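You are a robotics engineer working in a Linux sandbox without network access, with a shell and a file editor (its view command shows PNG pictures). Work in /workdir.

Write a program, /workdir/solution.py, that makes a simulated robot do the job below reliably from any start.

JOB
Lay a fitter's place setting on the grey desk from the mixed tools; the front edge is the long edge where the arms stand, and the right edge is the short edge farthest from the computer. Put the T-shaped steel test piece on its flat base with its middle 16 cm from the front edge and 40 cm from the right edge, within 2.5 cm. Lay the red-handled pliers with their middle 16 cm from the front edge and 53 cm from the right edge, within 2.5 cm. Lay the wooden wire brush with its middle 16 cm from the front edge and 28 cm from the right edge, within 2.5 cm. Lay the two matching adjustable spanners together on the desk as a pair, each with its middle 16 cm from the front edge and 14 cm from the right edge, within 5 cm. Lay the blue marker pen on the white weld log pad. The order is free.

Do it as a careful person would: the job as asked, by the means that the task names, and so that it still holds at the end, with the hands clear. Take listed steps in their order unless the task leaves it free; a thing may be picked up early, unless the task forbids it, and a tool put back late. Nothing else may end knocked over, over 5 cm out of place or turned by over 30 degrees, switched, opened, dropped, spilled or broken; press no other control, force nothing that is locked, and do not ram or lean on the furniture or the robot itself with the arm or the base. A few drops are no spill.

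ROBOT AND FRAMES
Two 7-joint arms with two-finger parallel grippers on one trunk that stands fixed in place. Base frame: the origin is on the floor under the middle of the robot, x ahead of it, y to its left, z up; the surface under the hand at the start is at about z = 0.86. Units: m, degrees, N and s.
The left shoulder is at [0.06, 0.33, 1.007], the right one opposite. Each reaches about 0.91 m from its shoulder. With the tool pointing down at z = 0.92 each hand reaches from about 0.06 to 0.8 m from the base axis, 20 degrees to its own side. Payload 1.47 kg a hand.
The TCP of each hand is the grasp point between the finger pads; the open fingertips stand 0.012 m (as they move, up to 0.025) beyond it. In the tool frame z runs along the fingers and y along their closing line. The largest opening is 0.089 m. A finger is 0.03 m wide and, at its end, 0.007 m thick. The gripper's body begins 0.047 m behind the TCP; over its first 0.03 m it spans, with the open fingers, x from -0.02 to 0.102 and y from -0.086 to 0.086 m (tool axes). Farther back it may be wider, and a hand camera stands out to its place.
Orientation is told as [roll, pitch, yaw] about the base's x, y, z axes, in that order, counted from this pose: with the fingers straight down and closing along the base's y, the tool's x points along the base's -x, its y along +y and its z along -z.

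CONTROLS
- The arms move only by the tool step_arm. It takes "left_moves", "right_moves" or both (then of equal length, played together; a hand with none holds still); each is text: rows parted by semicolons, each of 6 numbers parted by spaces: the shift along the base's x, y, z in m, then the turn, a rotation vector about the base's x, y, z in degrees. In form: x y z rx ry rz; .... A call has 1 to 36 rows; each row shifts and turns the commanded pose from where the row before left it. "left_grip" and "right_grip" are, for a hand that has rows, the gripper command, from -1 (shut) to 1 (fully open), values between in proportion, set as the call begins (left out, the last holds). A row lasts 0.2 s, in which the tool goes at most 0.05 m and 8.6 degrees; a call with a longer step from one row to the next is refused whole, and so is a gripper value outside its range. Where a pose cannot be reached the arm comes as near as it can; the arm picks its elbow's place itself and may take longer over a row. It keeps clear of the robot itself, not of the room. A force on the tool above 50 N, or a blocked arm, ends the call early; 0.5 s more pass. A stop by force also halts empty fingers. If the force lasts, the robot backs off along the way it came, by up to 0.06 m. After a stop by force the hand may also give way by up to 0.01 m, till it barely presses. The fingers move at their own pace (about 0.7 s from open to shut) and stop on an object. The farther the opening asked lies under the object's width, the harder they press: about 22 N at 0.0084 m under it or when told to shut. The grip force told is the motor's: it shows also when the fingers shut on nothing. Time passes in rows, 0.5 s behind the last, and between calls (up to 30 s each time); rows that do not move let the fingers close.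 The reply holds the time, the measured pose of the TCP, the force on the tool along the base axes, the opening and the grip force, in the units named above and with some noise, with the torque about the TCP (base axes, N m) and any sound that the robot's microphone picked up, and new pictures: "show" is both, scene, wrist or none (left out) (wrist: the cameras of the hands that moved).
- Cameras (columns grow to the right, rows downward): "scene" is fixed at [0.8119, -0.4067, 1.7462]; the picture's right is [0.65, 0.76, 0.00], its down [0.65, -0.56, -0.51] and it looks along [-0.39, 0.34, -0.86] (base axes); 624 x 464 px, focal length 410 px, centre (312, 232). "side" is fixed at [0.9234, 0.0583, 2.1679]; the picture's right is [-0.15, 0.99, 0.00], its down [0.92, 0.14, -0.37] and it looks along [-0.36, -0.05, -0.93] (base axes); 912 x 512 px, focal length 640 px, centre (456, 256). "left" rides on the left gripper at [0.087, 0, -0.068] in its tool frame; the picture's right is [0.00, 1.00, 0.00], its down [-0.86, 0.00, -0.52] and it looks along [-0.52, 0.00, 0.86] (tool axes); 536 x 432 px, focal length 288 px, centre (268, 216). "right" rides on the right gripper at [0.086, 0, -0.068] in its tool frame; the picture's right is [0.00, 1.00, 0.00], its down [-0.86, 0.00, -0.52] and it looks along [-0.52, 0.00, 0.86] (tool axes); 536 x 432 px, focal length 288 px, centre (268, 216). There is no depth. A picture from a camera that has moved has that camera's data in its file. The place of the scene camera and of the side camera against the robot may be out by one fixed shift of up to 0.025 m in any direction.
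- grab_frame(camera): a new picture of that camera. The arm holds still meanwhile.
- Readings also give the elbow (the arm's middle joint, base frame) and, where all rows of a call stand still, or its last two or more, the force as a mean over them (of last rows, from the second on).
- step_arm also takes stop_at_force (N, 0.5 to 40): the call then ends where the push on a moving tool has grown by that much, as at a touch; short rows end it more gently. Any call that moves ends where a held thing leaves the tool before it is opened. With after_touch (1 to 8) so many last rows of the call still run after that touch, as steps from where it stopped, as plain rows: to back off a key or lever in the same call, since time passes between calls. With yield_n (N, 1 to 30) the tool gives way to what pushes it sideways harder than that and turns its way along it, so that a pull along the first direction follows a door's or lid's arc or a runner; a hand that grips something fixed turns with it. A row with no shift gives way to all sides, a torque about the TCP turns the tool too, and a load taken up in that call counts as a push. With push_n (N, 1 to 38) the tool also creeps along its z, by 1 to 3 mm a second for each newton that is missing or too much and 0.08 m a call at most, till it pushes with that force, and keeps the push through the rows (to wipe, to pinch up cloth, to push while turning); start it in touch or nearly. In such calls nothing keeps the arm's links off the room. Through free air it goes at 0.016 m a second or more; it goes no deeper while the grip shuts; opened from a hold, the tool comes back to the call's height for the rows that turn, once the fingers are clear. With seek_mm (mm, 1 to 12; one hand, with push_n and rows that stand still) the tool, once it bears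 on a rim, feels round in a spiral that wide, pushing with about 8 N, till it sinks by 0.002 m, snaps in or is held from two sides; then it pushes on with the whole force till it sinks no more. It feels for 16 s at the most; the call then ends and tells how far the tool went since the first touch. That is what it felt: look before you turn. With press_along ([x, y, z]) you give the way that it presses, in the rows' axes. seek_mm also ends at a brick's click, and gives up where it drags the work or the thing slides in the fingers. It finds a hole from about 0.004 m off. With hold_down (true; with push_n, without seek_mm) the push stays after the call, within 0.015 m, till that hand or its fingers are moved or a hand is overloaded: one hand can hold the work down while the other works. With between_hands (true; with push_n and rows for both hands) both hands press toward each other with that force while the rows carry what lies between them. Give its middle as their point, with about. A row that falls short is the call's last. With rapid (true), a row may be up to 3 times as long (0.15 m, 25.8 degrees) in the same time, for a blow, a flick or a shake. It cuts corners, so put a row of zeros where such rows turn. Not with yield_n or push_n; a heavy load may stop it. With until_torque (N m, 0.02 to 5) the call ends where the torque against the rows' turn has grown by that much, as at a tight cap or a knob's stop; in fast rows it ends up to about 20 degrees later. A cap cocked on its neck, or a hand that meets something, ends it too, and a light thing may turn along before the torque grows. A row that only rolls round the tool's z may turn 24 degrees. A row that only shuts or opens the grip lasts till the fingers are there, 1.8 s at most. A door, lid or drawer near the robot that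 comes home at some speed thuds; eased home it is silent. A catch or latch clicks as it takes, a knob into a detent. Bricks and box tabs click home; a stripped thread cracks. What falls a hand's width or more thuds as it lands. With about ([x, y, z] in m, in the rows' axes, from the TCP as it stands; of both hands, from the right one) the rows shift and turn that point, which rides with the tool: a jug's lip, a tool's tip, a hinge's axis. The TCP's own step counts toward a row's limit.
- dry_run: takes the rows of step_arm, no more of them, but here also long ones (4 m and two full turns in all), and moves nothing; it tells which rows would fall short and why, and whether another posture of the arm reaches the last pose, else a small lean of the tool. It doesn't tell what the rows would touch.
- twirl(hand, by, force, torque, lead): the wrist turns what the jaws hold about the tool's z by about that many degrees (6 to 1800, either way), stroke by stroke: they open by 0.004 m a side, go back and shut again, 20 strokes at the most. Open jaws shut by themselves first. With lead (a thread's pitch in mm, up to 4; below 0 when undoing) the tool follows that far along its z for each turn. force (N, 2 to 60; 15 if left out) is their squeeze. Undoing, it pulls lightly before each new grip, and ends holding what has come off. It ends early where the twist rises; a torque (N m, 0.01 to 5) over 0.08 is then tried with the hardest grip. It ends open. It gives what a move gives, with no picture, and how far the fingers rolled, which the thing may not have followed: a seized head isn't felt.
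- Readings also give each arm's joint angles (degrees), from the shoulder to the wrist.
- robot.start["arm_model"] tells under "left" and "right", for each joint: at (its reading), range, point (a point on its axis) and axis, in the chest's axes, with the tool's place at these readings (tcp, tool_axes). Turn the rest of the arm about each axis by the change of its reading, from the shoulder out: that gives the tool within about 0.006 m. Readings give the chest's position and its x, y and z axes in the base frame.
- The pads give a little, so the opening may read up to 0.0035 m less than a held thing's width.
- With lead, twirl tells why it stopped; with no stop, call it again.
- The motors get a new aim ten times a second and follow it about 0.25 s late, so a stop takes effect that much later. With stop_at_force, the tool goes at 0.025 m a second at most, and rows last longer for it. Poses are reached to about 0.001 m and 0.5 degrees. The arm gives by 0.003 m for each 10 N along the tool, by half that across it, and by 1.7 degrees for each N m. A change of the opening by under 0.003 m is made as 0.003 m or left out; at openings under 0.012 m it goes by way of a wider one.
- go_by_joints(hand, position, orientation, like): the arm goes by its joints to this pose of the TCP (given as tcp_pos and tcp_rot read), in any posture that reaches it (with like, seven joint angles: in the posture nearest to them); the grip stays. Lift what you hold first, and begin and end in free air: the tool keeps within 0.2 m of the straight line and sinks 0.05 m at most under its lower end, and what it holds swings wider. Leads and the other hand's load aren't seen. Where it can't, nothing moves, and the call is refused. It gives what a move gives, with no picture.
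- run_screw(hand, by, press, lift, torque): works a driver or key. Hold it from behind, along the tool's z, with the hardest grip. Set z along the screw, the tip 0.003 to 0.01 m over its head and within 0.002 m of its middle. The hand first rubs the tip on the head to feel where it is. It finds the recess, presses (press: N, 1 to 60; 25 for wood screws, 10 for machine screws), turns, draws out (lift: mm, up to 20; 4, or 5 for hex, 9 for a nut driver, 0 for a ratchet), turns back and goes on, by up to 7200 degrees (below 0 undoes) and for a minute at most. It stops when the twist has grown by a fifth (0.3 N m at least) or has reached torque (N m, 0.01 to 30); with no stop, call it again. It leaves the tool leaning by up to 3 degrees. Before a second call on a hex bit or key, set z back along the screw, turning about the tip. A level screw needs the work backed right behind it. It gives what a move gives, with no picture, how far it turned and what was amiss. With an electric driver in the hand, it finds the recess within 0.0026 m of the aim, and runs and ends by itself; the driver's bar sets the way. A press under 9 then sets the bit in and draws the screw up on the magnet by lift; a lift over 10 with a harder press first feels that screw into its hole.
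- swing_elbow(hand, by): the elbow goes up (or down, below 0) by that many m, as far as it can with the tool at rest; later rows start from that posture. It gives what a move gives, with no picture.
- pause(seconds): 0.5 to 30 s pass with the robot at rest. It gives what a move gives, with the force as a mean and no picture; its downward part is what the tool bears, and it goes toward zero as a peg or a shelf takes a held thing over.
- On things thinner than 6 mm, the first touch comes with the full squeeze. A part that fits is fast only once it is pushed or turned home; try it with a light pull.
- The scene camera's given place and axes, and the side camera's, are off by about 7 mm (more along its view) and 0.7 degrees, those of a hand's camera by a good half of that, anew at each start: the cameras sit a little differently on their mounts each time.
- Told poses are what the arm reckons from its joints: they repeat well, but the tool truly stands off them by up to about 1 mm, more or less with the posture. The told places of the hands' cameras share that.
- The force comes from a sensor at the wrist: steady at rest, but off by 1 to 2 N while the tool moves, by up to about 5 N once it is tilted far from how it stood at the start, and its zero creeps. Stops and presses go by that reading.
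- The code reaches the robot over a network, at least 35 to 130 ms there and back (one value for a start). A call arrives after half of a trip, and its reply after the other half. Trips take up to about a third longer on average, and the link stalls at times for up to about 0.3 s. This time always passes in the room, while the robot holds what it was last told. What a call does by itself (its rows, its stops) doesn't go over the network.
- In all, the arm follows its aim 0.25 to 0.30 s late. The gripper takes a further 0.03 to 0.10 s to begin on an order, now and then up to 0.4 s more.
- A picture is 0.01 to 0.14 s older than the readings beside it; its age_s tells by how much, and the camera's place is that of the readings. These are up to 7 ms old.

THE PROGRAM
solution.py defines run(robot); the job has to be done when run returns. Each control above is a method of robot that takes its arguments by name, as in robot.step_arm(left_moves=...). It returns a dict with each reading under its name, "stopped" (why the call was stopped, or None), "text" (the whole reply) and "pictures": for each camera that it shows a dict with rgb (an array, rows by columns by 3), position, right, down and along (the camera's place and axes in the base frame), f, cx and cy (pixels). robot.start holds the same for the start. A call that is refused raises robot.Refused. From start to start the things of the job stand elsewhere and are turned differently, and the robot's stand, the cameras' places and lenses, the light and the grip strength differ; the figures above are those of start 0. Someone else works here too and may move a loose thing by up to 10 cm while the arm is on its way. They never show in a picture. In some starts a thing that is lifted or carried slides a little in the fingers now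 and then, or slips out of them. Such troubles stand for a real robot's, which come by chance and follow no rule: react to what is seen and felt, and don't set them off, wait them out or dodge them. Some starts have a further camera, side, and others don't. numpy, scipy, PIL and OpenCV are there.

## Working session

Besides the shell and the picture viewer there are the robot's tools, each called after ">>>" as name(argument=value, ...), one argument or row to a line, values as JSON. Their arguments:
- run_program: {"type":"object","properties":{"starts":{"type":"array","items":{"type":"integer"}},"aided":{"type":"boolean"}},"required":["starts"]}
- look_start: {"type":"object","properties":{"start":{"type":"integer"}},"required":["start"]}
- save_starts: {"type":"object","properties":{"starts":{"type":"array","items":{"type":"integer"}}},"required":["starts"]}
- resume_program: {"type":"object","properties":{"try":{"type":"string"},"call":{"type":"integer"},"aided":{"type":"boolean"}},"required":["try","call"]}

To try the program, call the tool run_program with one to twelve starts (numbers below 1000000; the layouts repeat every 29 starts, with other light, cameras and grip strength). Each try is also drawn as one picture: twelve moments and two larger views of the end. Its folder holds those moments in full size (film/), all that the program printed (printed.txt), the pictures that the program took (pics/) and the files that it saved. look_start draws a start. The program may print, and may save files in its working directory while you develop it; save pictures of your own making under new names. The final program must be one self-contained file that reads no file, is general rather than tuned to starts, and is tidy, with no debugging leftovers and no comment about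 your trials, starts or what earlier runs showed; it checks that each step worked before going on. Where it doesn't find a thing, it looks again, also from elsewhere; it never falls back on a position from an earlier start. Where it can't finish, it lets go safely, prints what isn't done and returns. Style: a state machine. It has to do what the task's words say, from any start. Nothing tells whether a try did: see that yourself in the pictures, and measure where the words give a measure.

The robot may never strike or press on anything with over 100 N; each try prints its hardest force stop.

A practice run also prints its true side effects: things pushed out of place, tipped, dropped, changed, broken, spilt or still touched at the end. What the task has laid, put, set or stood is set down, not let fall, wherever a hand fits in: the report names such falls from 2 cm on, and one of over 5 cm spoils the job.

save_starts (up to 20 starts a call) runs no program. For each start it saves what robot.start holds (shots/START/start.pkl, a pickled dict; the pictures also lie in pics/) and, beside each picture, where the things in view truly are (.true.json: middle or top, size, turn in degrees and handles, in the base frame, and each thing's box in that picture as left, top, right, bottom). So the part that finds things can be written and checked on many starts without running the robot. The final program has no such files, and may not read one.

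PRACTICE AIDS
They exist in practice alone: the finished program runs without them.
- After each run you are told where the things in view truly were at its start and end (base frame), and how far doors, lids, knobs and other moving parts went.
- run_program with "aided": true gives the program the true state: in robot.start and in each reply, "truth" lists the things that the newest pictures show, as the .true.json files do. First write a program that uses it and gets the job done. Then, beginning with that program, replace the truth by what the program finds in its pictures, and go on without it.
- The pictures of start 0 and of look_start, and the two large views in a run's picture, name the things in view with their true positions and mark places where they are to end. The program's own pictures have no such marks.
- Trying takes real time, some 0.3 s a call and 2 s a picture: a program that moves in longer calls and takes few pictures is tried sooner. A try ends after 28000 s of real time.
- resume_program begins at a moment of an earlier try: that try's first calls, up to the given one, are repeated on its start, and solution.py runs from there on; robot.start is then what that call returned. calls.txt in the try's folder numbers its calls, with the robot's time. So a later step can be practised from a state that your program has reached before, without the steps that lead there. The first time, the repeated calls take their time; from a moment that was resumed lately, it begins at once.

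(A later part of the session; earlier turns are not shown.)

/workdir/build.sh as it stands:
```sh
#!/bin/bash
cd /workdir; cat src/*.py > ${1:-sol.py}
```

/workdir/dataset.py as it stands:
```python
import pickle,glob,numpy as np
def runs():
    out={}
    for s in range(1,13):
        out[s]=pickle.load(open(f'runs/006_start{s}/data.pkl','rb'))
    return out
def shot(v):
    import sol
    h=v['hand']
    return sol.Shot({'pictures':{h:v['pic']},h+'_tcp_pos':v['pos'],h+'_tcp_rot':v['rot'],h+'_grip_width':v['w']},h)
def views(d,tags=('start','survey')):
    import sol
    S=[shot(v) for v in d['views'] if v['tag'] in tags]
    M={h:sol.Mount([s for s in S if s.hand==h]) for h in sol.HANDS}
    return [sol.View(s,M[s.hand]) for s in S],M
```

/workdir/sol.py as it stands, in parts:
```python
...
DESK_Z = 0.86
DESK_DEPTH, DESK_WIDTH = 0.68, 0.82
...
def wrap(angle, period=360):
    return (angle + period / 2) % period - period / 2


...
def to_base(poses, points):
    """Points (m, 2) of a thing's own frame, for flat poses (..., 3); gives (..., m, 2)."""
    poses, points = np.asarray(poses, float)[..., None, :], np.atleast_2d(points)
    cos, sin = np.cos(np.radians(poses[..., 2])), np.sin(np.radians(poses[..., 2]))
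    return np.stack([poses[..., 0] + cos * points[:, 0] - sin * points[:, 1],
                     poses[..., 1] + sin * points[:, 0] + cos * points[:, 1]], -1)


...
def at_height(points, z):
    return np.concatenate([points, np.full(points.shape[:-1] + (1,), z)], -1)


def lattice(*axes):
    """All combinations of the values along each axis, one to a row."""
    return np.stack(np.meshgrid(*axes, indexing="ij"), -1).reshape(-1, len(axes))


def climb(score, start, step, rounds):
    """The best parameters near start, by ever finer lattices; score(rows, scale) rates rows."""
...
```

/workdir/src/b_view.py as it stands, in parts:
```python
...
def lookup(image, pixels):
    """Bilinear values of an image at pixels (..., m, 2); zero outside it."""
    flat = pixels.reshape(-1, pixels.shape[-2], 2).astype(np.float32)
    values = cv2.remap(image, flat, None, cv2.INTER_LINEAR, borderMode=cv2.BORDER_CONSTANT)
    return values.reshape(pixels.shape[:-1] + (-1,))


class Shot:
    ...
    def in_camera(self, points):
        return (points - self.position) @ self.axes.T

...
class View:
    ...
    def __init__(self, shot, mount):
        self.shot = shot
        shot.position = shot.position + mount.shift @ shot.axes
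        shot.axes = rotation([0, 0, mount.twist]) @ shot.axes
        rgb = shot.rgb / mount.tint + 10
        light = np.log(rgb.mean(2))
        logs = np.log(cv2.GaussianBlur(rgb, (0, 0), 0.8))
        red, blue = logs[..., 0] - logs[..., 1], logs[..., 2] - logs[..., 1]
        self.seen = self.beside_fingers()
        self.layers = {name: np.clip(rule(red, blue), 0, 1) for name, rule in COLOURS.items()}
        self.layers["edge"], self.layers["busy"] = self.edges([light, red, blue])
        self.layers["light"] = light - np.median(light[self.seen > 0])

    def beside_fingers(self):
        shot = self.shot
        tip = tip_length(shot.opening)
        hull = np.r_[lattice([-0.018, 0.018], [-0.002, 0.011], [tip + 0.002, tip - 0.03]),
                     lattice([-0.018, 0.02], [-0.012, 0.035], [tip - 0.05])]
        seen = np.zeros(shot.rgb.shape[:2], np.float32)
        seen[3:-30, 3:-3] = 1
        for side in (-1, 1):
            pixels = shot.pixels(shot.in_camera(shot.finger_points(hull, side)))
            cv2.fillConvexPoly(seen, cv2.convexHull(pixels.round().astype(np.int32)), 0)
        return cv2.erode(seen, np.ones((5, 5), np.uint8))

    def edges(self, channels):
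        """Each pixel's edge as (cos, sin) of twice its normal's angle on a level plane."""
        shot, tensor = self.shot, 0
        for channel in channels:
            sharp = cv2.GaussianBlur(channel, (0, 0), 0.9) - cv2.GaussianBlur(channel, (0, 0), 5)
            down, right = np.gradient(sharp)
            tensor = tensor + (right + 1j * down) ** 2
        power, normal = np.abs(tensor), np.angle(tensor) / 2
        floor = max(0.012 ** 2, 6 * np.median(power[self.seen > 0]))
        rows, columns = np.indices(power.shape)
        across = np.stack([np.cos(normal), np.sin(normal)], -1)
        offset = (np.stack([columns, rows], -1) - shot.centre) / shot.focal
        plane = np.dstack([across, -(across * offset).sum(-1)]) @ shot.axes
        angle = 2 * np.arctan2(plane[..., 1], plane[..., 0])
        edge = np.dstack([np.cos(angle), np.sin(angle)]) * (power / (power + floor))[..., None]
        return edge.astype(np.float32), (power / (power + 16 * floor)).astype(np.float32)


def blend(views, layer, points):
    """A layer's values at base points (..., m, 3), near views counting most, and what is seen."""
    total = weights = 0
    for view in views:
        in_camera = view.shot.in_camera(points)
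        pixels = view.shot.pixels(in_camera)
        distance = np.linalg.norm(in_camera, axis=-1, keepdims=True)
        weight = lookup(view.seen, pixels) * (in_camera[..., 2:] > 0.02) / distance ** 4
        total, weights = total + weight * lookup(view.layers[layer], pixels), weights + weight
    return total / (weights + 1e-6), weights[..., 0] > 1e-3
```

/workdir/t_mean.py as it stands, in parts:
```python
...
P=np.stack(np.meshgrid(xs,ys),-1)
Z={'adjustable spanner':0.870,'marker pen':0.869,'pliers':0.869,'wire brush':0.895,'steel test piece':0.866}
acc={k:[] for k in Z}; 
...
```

View /workdir/v/a.png

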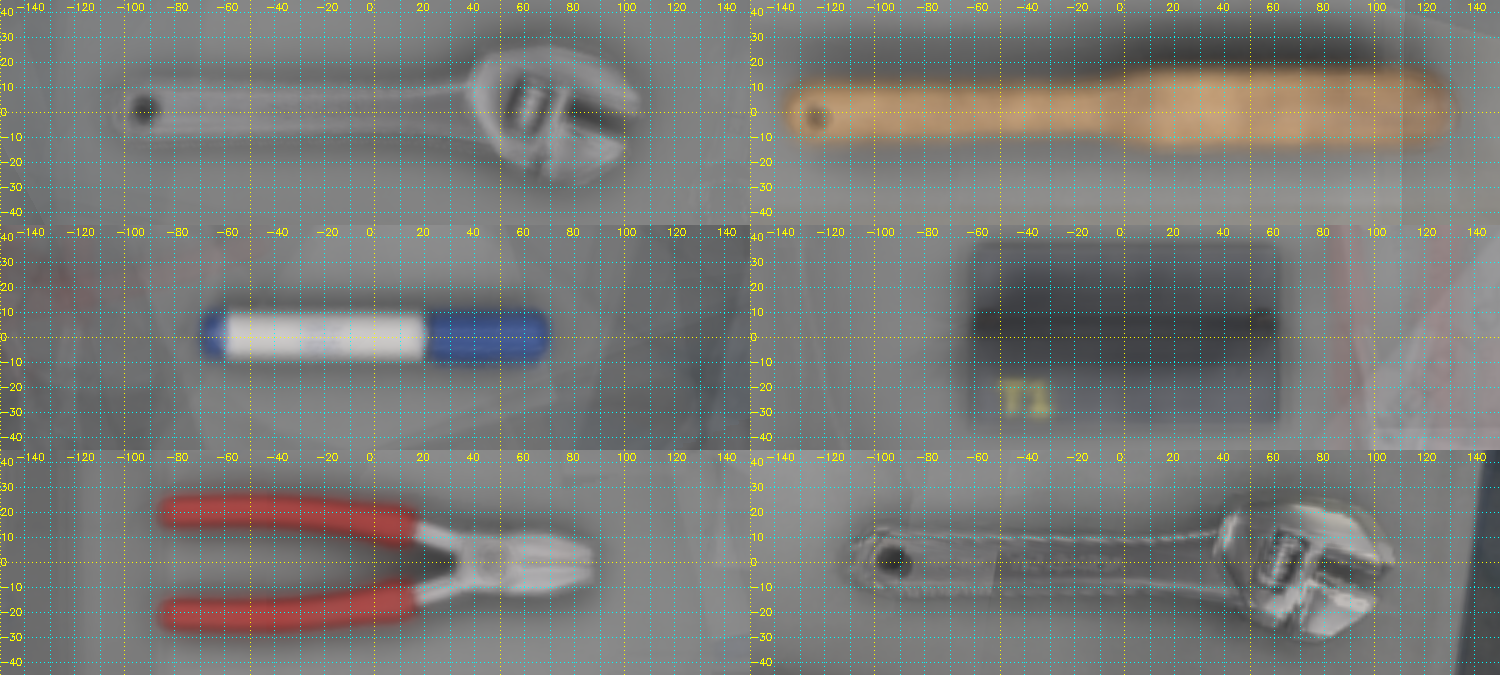

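```bash
cd /workdir; cat > src/c_kinds.py <<'E'


# ---------------------------------------------------------------------------------------------
# What the things look like. Shapes are in mm, with x along the thing and its middle at 0.

@dataclass
class Cue:
    """Points of a thing, at a height over the desk, where a layer of the views should answer."""
    layer: str
    height: float
    points: np.ndarray
    normals: np.ndarray
    weight: float
    least: float

    def expected(self, yaws):
        if self.layer != "edge":
            return np.ones(np.shape(yaws) + (len(self.points), 1))
        angles = 2 * np.radians(self.normals + np.asarray(yaws)[..., None])
        return np.stack([np.cos(angles), np.sin(angles)], -1)


def along_lines(lines, spacing):
    points, normals = [], []
    for line in lines:
        for a, b in zip(np.array(line[:-1], float), np.array(line[1:], float)):
            count = max(1, round(np.linalg.norm(b - a) / spacing))
            points += [a + (b - a) * (i + 0.5) / count for i in range(count)]
            normals += [np.degrees(np.arctan2(*(b - a)[::-1])) + 90] * count
    return np.array(points) / 1000, np.array(normals)


def edge_cue(height, lines, weight=1.0, least=0.3, spacing=5):
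    return Cue("edge", height / 1000, *along_lines(lines, spacing), weight, least)


def patch_cue(layer, height, lines, weight, least):
    return Cue(layer, height / 1000, *along_lines(lines, 7), weight, least)


def mirrored(line):
    return [(x, -y) for x, y in line]


def both_sides(*lines):
    return [*lines, *map(mirrored, lines)]


def box(x0, x1, y0, y1):
    return [(x0, y0), (x1, y0), (x1, y1), (x0, y1), (x0, y0)]


@dataclass(eq=False)
class Kind:
    """looks: the cues of each way that it can lie. blocks: (x0, x1, y0, y1, height) of its bulk.
    grip: where it is taken, across y. width: its width there. tips: the fingertips' height."""
    name: str
    looks: list
    blocks: list
    count: int = 1
    grip: tuple = (0, 0)
    width: float = 0
    tips: float = 0
    period: int = 360

    def __post_init__(self):
        self.blocks, self.grip = np.array(self.blocks) / 1000, np.array(self.grip) / 1000
        self.width, self.tips = self.width / 1000, self.tips / 1000

    def footprint(self, margin=0.0, spacing=0.012):
        def spread(low, high):
            count = int((high - low + 2 * margin) / spacing) + 2
            return np.linspace(low - margin, high + margin, count)
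        return np.concatenate([lattice(spread(x0, x1), spread(y0, y1))
                               for x0, x1, y0, y1, _ in self.blocks])


def spanner_cues(flip):
    handle = [[(38, 12), (20, 10), (-10, 9), (-60, 10), (-94, 11), (-102, 7), (-104, 1), (-102, -5),
               (-94, -9), (-60, -8), (-10, -8.5), (20, -10), (38, -12)]]
    head = [[(48, -14), (39, 0), (38, 12), (44, 22), (54, 25), (70, 27), (88, 21), (100, 12),
             (105, 2), (76, 10)],
            [(72, -3), (98, -12), (94, -21), (82, -28), (70, -26), (64, -21), (50, -16)]]
    worm = [[(50, 8), (95, 8)], [(50, -4), (95, -4)], [(60, -15), (90, -15)]]
    handle, head, worm = ([flip(line) for line in lines] for lines in (handle, head, worm))
    return [edge_cue(8, handle, 0.55, 0.25), edge_cue(12, head, 0.45, 0.15, 4),
            patch_cue("busy", 14, worm, 0.15, 0.15),
            patch_cue("grey", 10, [[(-90, 0), (90, 0)]], 0.1, 0.6)]


SPANNER = Kind(
    "adjustable spanner", [spanner_cues(list), spanner_cues(mirrored)],
    [(-104, 40, -11, 11, 11), (40, 104, -28, 28, 16)], count=2, grip=(15, 0), width=22, tips=2)

PLIERS = Kind(
    "pliers",
    [[edge_cue(8, both_sides([(14, 6), (0, 9), (-20, 12), (-50, 15), (-83, 14), (-86, 20), (-83, 26),
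                              (-50, 27), (-20, 26), (0, 24), (16, 20), (14, 6)],
                             [(17, 16), (34, 10), (45, 12), (68, 12), (86, 6), (86, 0)]), 0.7, 0.2),
      patch_cue("red", 10, both_sides([(-80, 20), (-50, 21), (-20, 19), (11, 14)]), 0.3, 0.5)]],
    [(-87, 18, -28, 28, 16), (18, 87, -15, 15, 16)], grip=(8, 0), width=49, tips=2)

BRUSH = Kind(
    "wire brush",
    [[edge_cue(34, both_sides([(-133, 0), (-130, 7), (-122, 10.5), (-80, 11), (-20, 9), (-5, 11),
                               (10, 15), (115, 15), (127, 10), (133, 0)]), 0.7, 0.2),
      patch_cue("wood", 38, [[(-115, 0), (125, 0)], *both_sides([(15, 9), (115, 9)])], 0.3, 0.5)]],
    [(-133, 133, -15, 15, 40)], grip=(35, 0), width=30, tips=14)

MARKER = Kind(
    "marker pen",
    [[edge_cue(9, [box(-67, 67, -9, 9), [(-59, -9), (-59, 9)], [(20, -9), (20, 9)]], 0.6, 0.3),
      patch_cue("blue", 14, both_sides([(24, 2), (63, 2)]), 0.3, 0.5),
      patch_cue("grey", 14, both_sides([(-54, 3), (15, 3)]), 0.1, 0.5)]],
    [(-68, 68, -10, 10, 19)], width=18, tips=2)

TEST_PIECE = Kind(
    "steel test piece",
    [[edge_cue(5, [box(-60, 60, -35, 35)], 0.55, 0.2),
      edge_cue(45, [box(-60, 60, 2, 8)], 0.4, 0.15),
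      patch_cue("yellow", 6, [[(-48, -20), (-30, -20)], [(-46, -27), (-28, -27)]], 0.1, 0),
      patch_cue("grey", 6, [[(-50, 20), (50, 20)], [(-20, -20), (50, -20)]], 0.1, 0.6)]],
    [(-60, 60, -35, 35, 7), (-60, 60, 1, 9, 45)], grip=(0, 5), width=6, tips=16)

PAD = Kind(
    "weld log pad",
    [[edge_cue(12, [box(-105, 105, -75, 75)], 1.0, 0.35, 8),
      patch_cue("white", 12, [box(-97, 97, -67, 67)], 0.2, 0)]],
    [(-105, 105, -75, 75, 12)], period=180)

# The desk's own frame begins at its front right corner: x from the front, y from the right edge.
DESK_OUTLINE = [edge_cue(0, [box(0, 1000 * DESK_DEPTH, 0, 1000 * DESK_WIDTH)], 1.0, 0.3, 10)]
E
cat > src/d_find.py <<'E'


# ---------------------------------------------------------------------------------------------
# Finding things in the views

@dataclass
class Match:
    kind: Kind
    pose: np.ndarray
    score: float


def cue_answers(views, cues, poses):
    """How well each cue answers at each pose, and which share of it is seen."""
    answers, shares = [], []
    for cue in cues:
        points = at_height(to_base(poses, cue.points), DESK_Z + cue.height)
        values, seen = blend(views, cue.layer, points)
        total = (values * cue.expected(poses[:, 2])).sum((1, 2))
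        answers.append(total / np.maximum(seen.sum(1), 0.5 * len(cue.points)))
        shares.append(seen.mean(1))
    return np.array(answers), np.array(shares)


def refine(views, cues, pose, step=(0.002, 0.002, 1.5), rounds=4):
    """The best pose near the given one, its score, and whether every cue bears it out."""
    views = [view for view in views if cue_answers([view], cues[:1], pose[None])[1] > 0]
    if not views:
        return pose, 0.0, False
    weights = np.array([cue.weight for cue in cues])
    pose = climb(lambda poses, _: weights @ cue_answers(views, cues, poses)[0], pose, step, rounds)
    answers = cue_answers(views, cues, pose[None])[0][:, 0]
    return pose, weights @ answers, all(a >= cue.least for a, cue in zip(answers, cues))


def propose(views, cues, low, high, yaws, count, cell=0.004):
    """Likely poses with their origin between low and high, from top views of the layers."""
    reach = [to_base(np.c_[0 * yaws, 0 * yaws, yaws], cue.points) for cue in cues]
    corners = np.concatenate([points.reshape(-1, 2) for points in reach])
    first, size = corners.min(0), np.round(np.ptp(corners, axis=0) / cell).astype(int) + 1
    shape = np.ceil((np.array(high) - low) / cell).astype(int) + 1
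    cells = np.moveaxis(np.indices(shape + size - 1), 0, -1) * cell + low + first
    scores = np.zeros((len(yaws), *shape), np.float32)
    for cue, points in zip(cues, reach):
        top_view = blend(views, cue.layer, at_height(cells, DESK_Z + cue.height))[0]
        top_view = top_view.astype(np.float32)
        indices = np.round((points - first) / cell).astype(int)
        for score, index, expected in zip(scores, indices, cue.expected(yaws)):
            pattern = np.zeros((*size, top_view.shape[2]), np.float32)
            np.add.at(pattern, tuple(index.T), expected * cue.weight / len(index))
            score += cv2.matchTemplate(top_view, pattern, cv2.TM_CCORR)
    poses = []
    for _ in range(count):
        turn, row, column = np.unravel_index(np.argmax(scores), scores.shape)
        poses.append(np.r_[low + cell * np.array([row, column]), yaws[turn]])
        alike = np.abs(wrap(yaws - yaws[turn])) < 25
        scores[alike, max(0, row - 10):row + 11, max(0, column - 10):column + 11] = -1
    return poses


def find(views, kind, low, high):
    """The things of a kind whose middle lies between low and high, the surest first."""
    matches = []
    yaws = np.arange(0.0, kind.period, 5)
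    for rough in propose(views, kind.looks[0], np.array(low), high, yaws, 4 * kind.count):
        for cues in kind.looks:
            pose, score, sure = refine(views, cues, rough)
            if sure:
                matches.append(Match(kind, pose, score))
    distinct = []
    for match in sorted(matches, key=lambda match: -match.score):
        if all(np.linalg.norm(match.pose[:2] - other.pose[:2]) > 0.03 for other in distinct):
            distinct.append(match)
    return distinct


def find_desk(views):
    """The flat pose of the desk's front right corner, or None."""
    rough = propose(views, DESK_OUTLINE, np.array([0.05, -0.7]), [0.5, -0.15],
                    np.arange(-12.0, 12.5, 1.0), 3)
    pose, _, sure = max((refine(views, DESK_OUTLINE, pose, (0.002, 0.002, 0.3)) for pose in rough),
                        key=lambda found: found[1])
    return pose if sure else None
E
python3 - <<'E'
import re
p='/workdir/src/b_view.py'; s=open(p).read()
s=s.replace('''           "grey":''','''           "yellow": lambda r, b: np.minimum((-b - 0.1) / 0.15, (0.15 - r) / 0.05),
           "grey":''')
s=s.replace('''        self.layers["light"] = light - np.median(light[self.seen > 0])''','''        self.layers["white"] = np.clip((light - np.median(light[self.seen > 0])) / 0.2, 0, 1)''')
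open(p,'w').write(s)
E
./build.sh; cat > t_find.py <<'E'
from dataset import *
import sol,cv2,time,sys
np.set_printoptions(precision=2,suppress=True,linewidth=200)
D=runs()
KS=[sol.SPANNER,sol.PLIERS,sol.BRUSH,sol.MARKER,sol.TEST_PIECE,sol.PAD]
rows={k.name:[] for k in KS}; false={k.name:[] for k in KS}
for s,d in D.items():
    V,M=views(d); t=time.time()
    desk=sol.find_desk(V); tt=[t for t in d['things'] if 'desk' in t['name']][0]['top']
    t1=time.time()-t
    lo,hi=desk[:2],desk[:2]+[0.68,0.82]
    for k in KS:
        T=[np.r_[t['centre'][:2],t['yaw']]+([0,0.008,0] if k is sol.PLIERS else 0) for t in d['things'] if t['name']==k.name]
        got=[None]*len(T)
        for rough in sol.propose(V,k.looks[0],lo,hi,np.arange(0.,k.period,5),4*k.count):
            pose,sc,sure=sol.refine(V,k.looks[0],rough); a=sol.cue_answers(V,k.looks[0],pose[None])[0][:,0]
            e=[np.r_[(pose[:2]-q[:2])*1000,sol.wrap(pose[2]-q[2],k.period)] for q in T]
            i=int(np.argmin([np.abs(x).max() for x in e]))
            if np.abs(e[i]).max()<8:
                if got[i] is None or sc>got[i][3]: got[i]=np.r_[e[i],sc,a]
            else: false[k.name].append(np.r_[s,np.linalg.norm(e[i][:2]),e[i][2],sc,a])
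        for g in got:
            if g is None: print('MISSED',s,k.name)
            else: rows[k.name].append(g)
    print(s,'desk err',np.r_[(desk[:2]-np.array(tt[:2])+[0.34,0.30])*1000,desk[2]],sol.cue_answers(V,sol.DESK_OUTLINE,desk[None])[0][0],round(t1,1),round(time.time()-t,1))
for k in rows:
    R=np.array(rows[k]); print(k,'err mean',R[:,:3].mean(0),'max',abs(R[:,:3]).max(0),'score min',R[:,3:].min(0),'mean',R[:,3:].mean(0))
    F=np.array(false[k]); F=F[np.argsort(-F[:,3])]
    print('   near false',F[F[:,1]<30][:2].round(2).tolist()); print('   far false',F[F[:,1]>=30][:3].round(2).tolist())
E
python3 t_find.py
```

```text
1 desk err [-1.25  4.25  0.  ] [0.77] 0.5 3.2
2 desk err [ 0.5  -2.25  0.34] [0.72] 0.4 3.2
3 desk err [-0.25  7.5   0.  ] [0.75] 0.4 3.2
4 desk err [0.75 2.   0.11] [0.81] 0.4 3.1
5 desk err [ 2.5   1.   -0.04] [0.7] 0.5 3.3
6 desk err [-1.25  1.5  -0.04] [0.75] 0.4 3.3
7 desk err [-3.25 -1.5   0.  ] [0.67] 0.5 3.3
8 desk err [-2.75  7.   -0.19] [0.74] 0.5 3.6
9 desk err [1.25 2.25 0.04] [0.76] 0.5 3.5
10 desk err [ 3.    3.75 -0.04] [0.72] 0.5 3.7
11 desk err [-1.5  0.   0. ] [0.69] 0.6 3.8
12 desk err [-1.75  4.25  0.  ] [0.8] 0.5 3.6
adjustable spanner err mean [ 0.66 -0.41 -0.09] max [5.   3.5  2.06] score min [0.71 0.55 0.38 0.65 0.96] mean [0.81 0.71 0.47 0.72 1.  ]
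   near false []
   far false [[4.0, 205.99, 78.69, 0.85, 0.79, 0.32, 0.61, 1.0], [4.0, 187.75, -91.88, 0.78, 0.84, 0.24, 0.73, 0.4], [4.0, 269.05, 77.38, 0.76, 0.75, 0.25, 0.42, 1.0]]
pliers err mean [ 0.06 -0.04 -0.2 ] max [2.25 1.75 1.88] score min [0.82 0.75 0.98] mean [0.87 0.81 1.  ]
   near false [[5.0, 29.75, -175.69, 0.46, 0.4, 0.58]]
   far false [[9.0, 74.5, 178.88, 0.64, 0.51, 0.95], [4.0, 73.77, -178.88, 0.64, 0.5, 0.95], [2.0, 72.75, -178.19, 0.64, 0.5, 0.96]]
wire brush err mean [-1.73  0.46  0.53] max [5.   4.5  1.31] score min [0.85 0.8  0.86] mean [0.91 0.89 0.96]
   near false [[4.0, 7.42, -178.69, 0.83, 0.77, 0.98], [7.0, 5.7, -178.12, 0.83, 0.76, 0.99]]
   far false [[6.0, 37.78, 0.94, 0.75, 0.7, 0.89], [12.0, 39.77, 0.56, 0.75, 0.68, 0.92], [9.0, 38.54, 0.38, 0.75, 0.68, 0.9]]
marker pen err mean [-0.42  0.77 -0.42] max [3.5  2.75 2.44] score min [0.76 0.65 0.89 1.  ] mean [0.82 0.71 0.97 1.  ]
   near false []
   far false [[1.0, 86.55, -177.56, 0.7, 0.5, 1.0, 1.0], [4.0, 523.62, -164.56, 0.66, 0.51, 0.99, 0.54], [1.0, 807.37, 114.94, 0.66, 0.43, 1.0, 0.96]]
steel test piece err mean [ 0.29 -0.31 -0.23] max [2.   2.5  1.88] score min [0.71 0.45 0.64 0.32 1.  ] mean [0.79 0.58 0.79 0.54 1.  ]
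   near false [[2.0, 2.85, -178.88, 0.65, 0.54, 0.64, 0.0, 0.98], [1.0, 4.32, 178.88, 0.65, 0.5, 0.69, 0.0, 0.97]]
   far false [[10.0, 508.97, -89.81, 0.72, 0.5, 0.86, 0.0, 1.0], [10.0, 572.73, -90.75, 0.65, 0.43, 0.78, 0.0, 1.0], [4.0, 441.54, -94.25, 0.62, 0.49, 0.63, 0.0, 1.0]]
weld log pad err mean [ 0.    0.23 -0.14] max [2.25 2.75 0.69] score min [1.09 0.89 0.97] mean [1.15 0.95 0.99]
   near false [[3.0, 6.83, -8.31, 0.74, 0.57, 0.84]]
   far false [[4.0, 40.86, 6.0, 0.69, 0.54, 0.76], [7.0, 81.22, 0.0, 0.69, 0.52, 0.86], [1.0, 64.94, -5.44, 0.68, 0.49, 0.96]]
```

```bash
cd /workdir; cat > t_top.py <<'E'
from dataset import *
import sol,cv2,sys
def top(V,M,z=0.868,r=0.0015,x0=0.1,x1=1.05,y0=-0.58,y1=0.55):
    for v in V: v.layers['rgb']=(v.shot.rgb).astype(np.float32)
    P=np.stack(np.meshgrid(np.arange(x1,x0,-r),np.arange(y1,y0,-r),indexing='ij'),-1)
    pts=sol.at_height(P,z)
    rgb=sol.blend(V,'rgb',pts)[0]; E=sol.blend(V,'edge',pts)[0]
    hsv=np.dstack([(np.degrees(np.arctan2(E[...,1],E[...,0]))%360)/2,np.full(E.shape[:2],255),np.linalg.norm(E,axis=2)*255]).astype(np.uint8)
    return np.clip(rgb,0,255).astype(np.uint8),cv2.cvtColor(hsv,cv2.COLOR_HSV2RGB)
if __name__=='__main__':
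    D=runs(); V,M=views(D[int(sys.argv[1])])
    cv2.imwrite('v/a.png',np.hstack(top(V,M))[:,:,::-1])
E
python3 t_top.py 4
```

```text
(no output)
```

View /workdir/v/a.png

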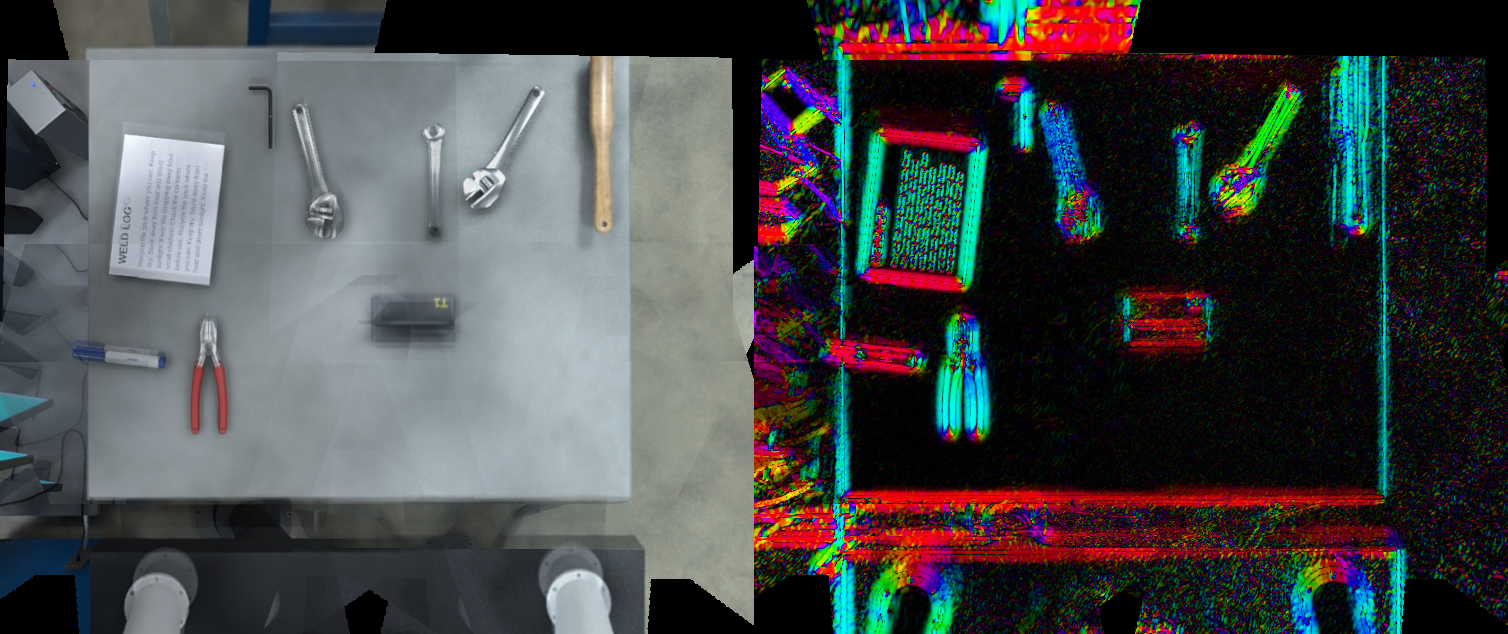

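```bash
cd /workdir; python3 - <<'E'
p='/workdir/src/b_view.py'; s=open(p).read()
old=s[s.index('        shot, tensor = self.shot, 0'):s.index('        rows, columns = np.indices')]
new='''        def gradient_tensor(blur):
            gradients = (np.gradient(cv2.GaussianBlur(one, (0, 0), blur)) for one in channels)
            return sum((right + 1j * down) ** 2 for down, right in gradients)

        shot, tensor = self.shot, gradient_tensor(0.9)
        normal, steep = np.angle(tensor) / 2, np.sqrt(np.abs(tensor))
        sharp = np.maximum(0, steep - np.sqrt(np.abs(gradient_tensor(5))))
        floor = max(0.01, 2 * np.median(steep[self.seen > 0]))
        crest = steep / (cv2.dilate(steep, np.ones((5, 5), np.uint8)) + 1e-6)
        strength = sharp ** 2 / (sharp ** 2 + floor ** 2) * np.minimum(1, 1.4 * crest)
'''
s=s.replace(old,new)
s=s.replace("np.indices(power.shape)","np.indices(steep.shape)")
s=s.replace('''(power / (power + floor))[..., None]
        return edge.astype(np.float32), (power / (power + 16 * floor)).astype(np.float32)''','''strength[..., None]
        busy = sharp ** 2 / (sharp ** 2 + (3 * floor) ** 2)
        return edge.astype(np.float32), busy.astype(np.float32)''')
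s=s.replace('''        rgb = shot.rgb / mount.tint + 10
''','''        self.shrink(min(1.0, (shot.position[2] - DESK_Z) / shot.focal / 0.0011))
        rgb = shot.rgb / mount.tint + 10
''')
s=s.replace('''    def beside_fingers(self):''','''    def shrink(self, factor):
        """Close pictures are made coarser, so that edges are as wide in all of them."""
        shot, factor = self.shot, max(0.5, np.round(8 * factor) / 8)
        shot.rgb = cv2.resize(shot.rgb, None, fx=factor, fy=factor, interpolation=cv2.INTER_AREA)
        shot.focal, shot.centre = shot.focal * factor, (shot.centre + 0.5) * factor - 0.5

    def beside_fingers(self):''')
s=s.replace("seen[3:-30, 3:-3] = 1","seen[1:int(0.92 * len(seen)), 1:-1] = 1")
s=s.replace('''        weight = lookup(view.seen, pixels) * (in_camera[..., 2:] > 0.02) / distance ** 4
''','''        steep = view.shot.position[2] - points[..., 2:] > 0.45 * distance
        weight = lookup(view.seen, pixels) * (steep & (in_camera[..., 2:] > 0.02)) / distance ** 4
''')
open(p,'w').write(s)
p='/workdir/src/d_find.py'; s=open(p).read()
s=s.replace('''    cells = np.moveaxis(np.indices(shape + size - 1), 0, -1) * cell + low + first
''','''    halves = np.moveaxis(np.indices(2 * (shape + size - 1)), 0, -1) * cell / 2 + low + first
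''')
s=s.replace('''at_height(cells, DESK_Z + cue.height))[0]
        top_view = top_view.astype(np.float32)
''','''at_height(halves, DESK_Z + cue.height))[0]
        top_view = np.atleast_3d(cv2.GaussianBlur(top_view.astype(np.float32), (0, 0), 0.8))
        top_view = np.ascontiguousarray(top_view[::2, ::2])
''')
open(p,'w').write(s)
E
./build.sh; python3 t_find.py;  python3 t_top.py 8
```

```text
1 desk err [-1.75  5.   -0.11] [0.6] 0.8 5.1
2 desk err [ 1.5  -2.    0.34] [0.55] 0.7 5.1
3 desk err [-0.25  8.5   0.  ] [0.58] 0.8 5.0
4 desk err [0.25 1.5  0.15] [0.63] 0.7 4.8
5 desk err [ 2.5   1.25 -0.04] [0.57] 0.7 4.7
6 desk err [-1.25  7.75 -0.11] [0.55] 0.7 4.9
7 desk err [-0.25 -2.25  0.04] [0.44] 0.7 4.7
8 desk err [-0.75  6.   -0.07] [0.56] 0.7 4.8
9 desk err [ 0.    2.75 -0.07] [0.67] 0.7 4.7
10 desk err [1.75 3.25 0.04] [0.65] 0.7 4.7
11 desk err [-1.5   5.75 -0.04] [0.47] 0.7 4.7
12 desk err [-1.75  4.25  0.  ] [0.66] 0.7 4.9
adjustable spanner err mean [ 0.16  0.17 -0.04] max [3.75 5.   2.25] score min [0.6  0.47 0.26 0.66 0.97] mean [0.7  0.6  0.36 0.71 1.  ]
   near false [[2.0, 8.0, -172.62, 0.49, 0.44, 0.19, 0.42, 1.0], [9.0, 7.94, -165.81, 0.47, 0.36, 0.25, 0.38, 1.0]]
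   far false [[11.0, 62.51, 179.0, 0.65, 0.84, 0.11, 0.33, 0.87], [4.0, 142.88, -146.19, 0.64, 0.71, 0.39, 0.48, 0.0], [1.0, 159.58, 169.19, 0.62, 0.8, 0.05, 0.33, 1.0]]
pliers err mean [ 0.46 -0.12 -0.19] max [2.   1.75 1.88] score min [0.74 0.64 0.98] mean [0.81 0.73 1.  ]
   near false [[7.0, 27.01, -175.88, 0.38, 0.3, 0.56]]
   far false [[10.0, 70.25, -179.25, 0.56, 0.38, 0.97], [4.0, 79.76, -179.25, 0.56, 0.4, 0.93], [12.0, 81.5, -179.81, 0.56, 0.38, 0.96]]
wire brush err mean [-2.17  0.31  0.45] max [5.25 4.5  1.31] score min [0.78 0.7  0.84] mean [0.89 0.86 0.96]
   near false [[7.0, 6.18, -177.94, 0.74, 0.63, 0.99], [4.0, 6.37, -178.88, 0.73, 0.63, 0.97]]
   far false [[12.0, 39.27, 0.56, 0.72, 0.63, 0.92], [6.0, 37.78, 0.75, 0.7, 0.63, 0.88], [1.0, 43.28, 1.12, 0.7, 0.61, 0.91]]
marker pen err mean [-0.48  0.94 -0.09] max [4.5  4.   2.62] score min [0.72 0.54 0.93 1.  ] mean [0.77 0.63 0.98 1.  ]
   near false [[8.0, 11.3, -16.38, 0.54, 0.26, 0.93, 1.0], [7.0, 15.75, -18.38, 0.53, 0.22, 1.0, 1.0]]
   far false [[1.0, 864.55, -159.56, 0.63, 0.39, 1.0, 1.0], [7.0, 741.96, -15.31, 0.61, 0.35, 1.0, 1.0], [11.0, 789.58, -127.94, 0.6, 0.35, 1.0, 0.92]]
steel test piece err mean [ 0.33 -0.42 -0.05] max [2.25 2.25 0.94] score min [0.52 0.32 0.42 0.3  1.  ] mean [0.64 0.45 0.6  0.54 1.  ]
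   near false [[4.0, 9.41, -179.62, 0.5, 0.24, 0.68, 0.0, 1.0], [12.0, 2.06, -180.0, 0.48, 0.59, 0.17, 0.0, 0.91]]
   far false [[4.0, 411.04, -179.62, 0.6, 0.27, 0.88, 0.0, 1.0], [10.0, 505.12, -90.19, 0.55, 0.49, 0.46, 0.0, 1.0], [8.0, 670.69, 178.88, 0.54, 0.18, 0.85, 0.0, 0.98]]
weld log pad err mean [ 0.06  0.5  -0.13] max [2.75 3.25 0.5 ] score min [1.07 0.87 0.96] mean [1.12 0.92 0.99]
   near false []
   far false [[11.0, 642.72, -50.12, 0.66, 0.54, 0.59], [5.0, 94.55, -43.62, 0.66, 0.48, 0.89], [12.0, 112.76, 11.81, 0.66, 0.48, 0.86]]
```

View /workdir/v/a.png

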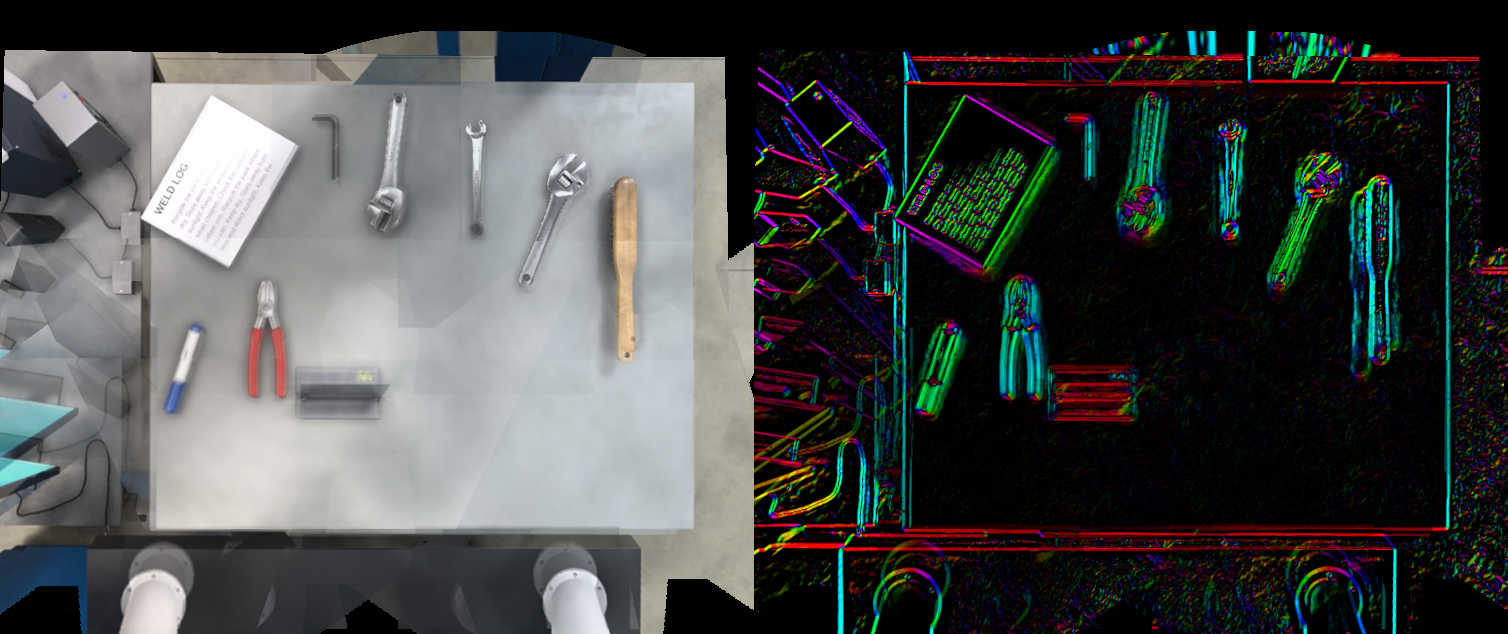

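```bash
cd /workdir; cat > t_desk.py <<'E'
from dataset import *
import sol
np.set_printoptions(precision=1,suppress=True,linewidth=200)
D=runs(); A=[]
for s,d in D.items():
    V,M=views(d); tt=[t for t in d['things'] if 'desk' in t['name']][0]['top']
    c=np.r_[np.array(tt[:2])-[0.34,0.30],0]; out=[]
    k=np.arange(-0.015,0.0151,0.0005)
    for line,ax in [([(0,0),(0,820)],0),([(0,0),(680,0)],1),([(680,0),(680,820)],0),([(0,820),(680,820)],1)]:
        cue=sol.edge_cue(0,[line],spacing=5); P=np.tile(c,(len(k),1)); P[:,ax]+=k
        a=sol.cue_answers(V,[cue],P)[0][0]; w=np.maximum(a-a.max()*.7,0); out+= [(w@k)/w.sum()*1000,a.max()*10]
    print(s,np.array(out)); A.append(out)
print(np.mean(A,0),np.std(A,0))
E
python3 t_desk.py
```

```text
1 [-1.4  5.   4.4  8.  -2.6  3.8  4.1  7.6]
2 [ 1.   6.9  0.1  8.2 -1.8  4.3  2.6  5.5]
3 [-0.1  7.9  8.1  7.6 -1.   6.1  2.3  7.3]
4 [-1.   5.6  2.1  8.4 12.9  9.7  2.6  7.3]
5 [4.5 8.9 0.7 8.8 1.4 7.1 5.5 6. ]
6 [ 2.2  9.1  1.   6.2 -1.2  8.5  7.2  6.4]
7 [ 0.3  8.4 -1.8  6.9 -3.5  8.3  3.8  5.8]
8 [1.  5.2 4.3 7.4 1.  5.5 6.7 6.5]
9 [ 1.3  8.7  2.2  8.2 -1.   6.5  2.6  4.7]
10 [3.4 8.6 3.5 8.8 0.3 6.1 3.3 5.4]
11 [ 0.4  6.6 -0.9  5.7 -2.3  5.6  5.6  6.6]
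12 [ 0.4  6.7  4.   8.8 -2.6  7.4  4.6  6.4]
[ 1.   7.3  2.3  7.8 -0.   6.6  4.2  6.3] [1.6 1.4 2.6 1.  4.2 1.6 1.6 0.8]
```

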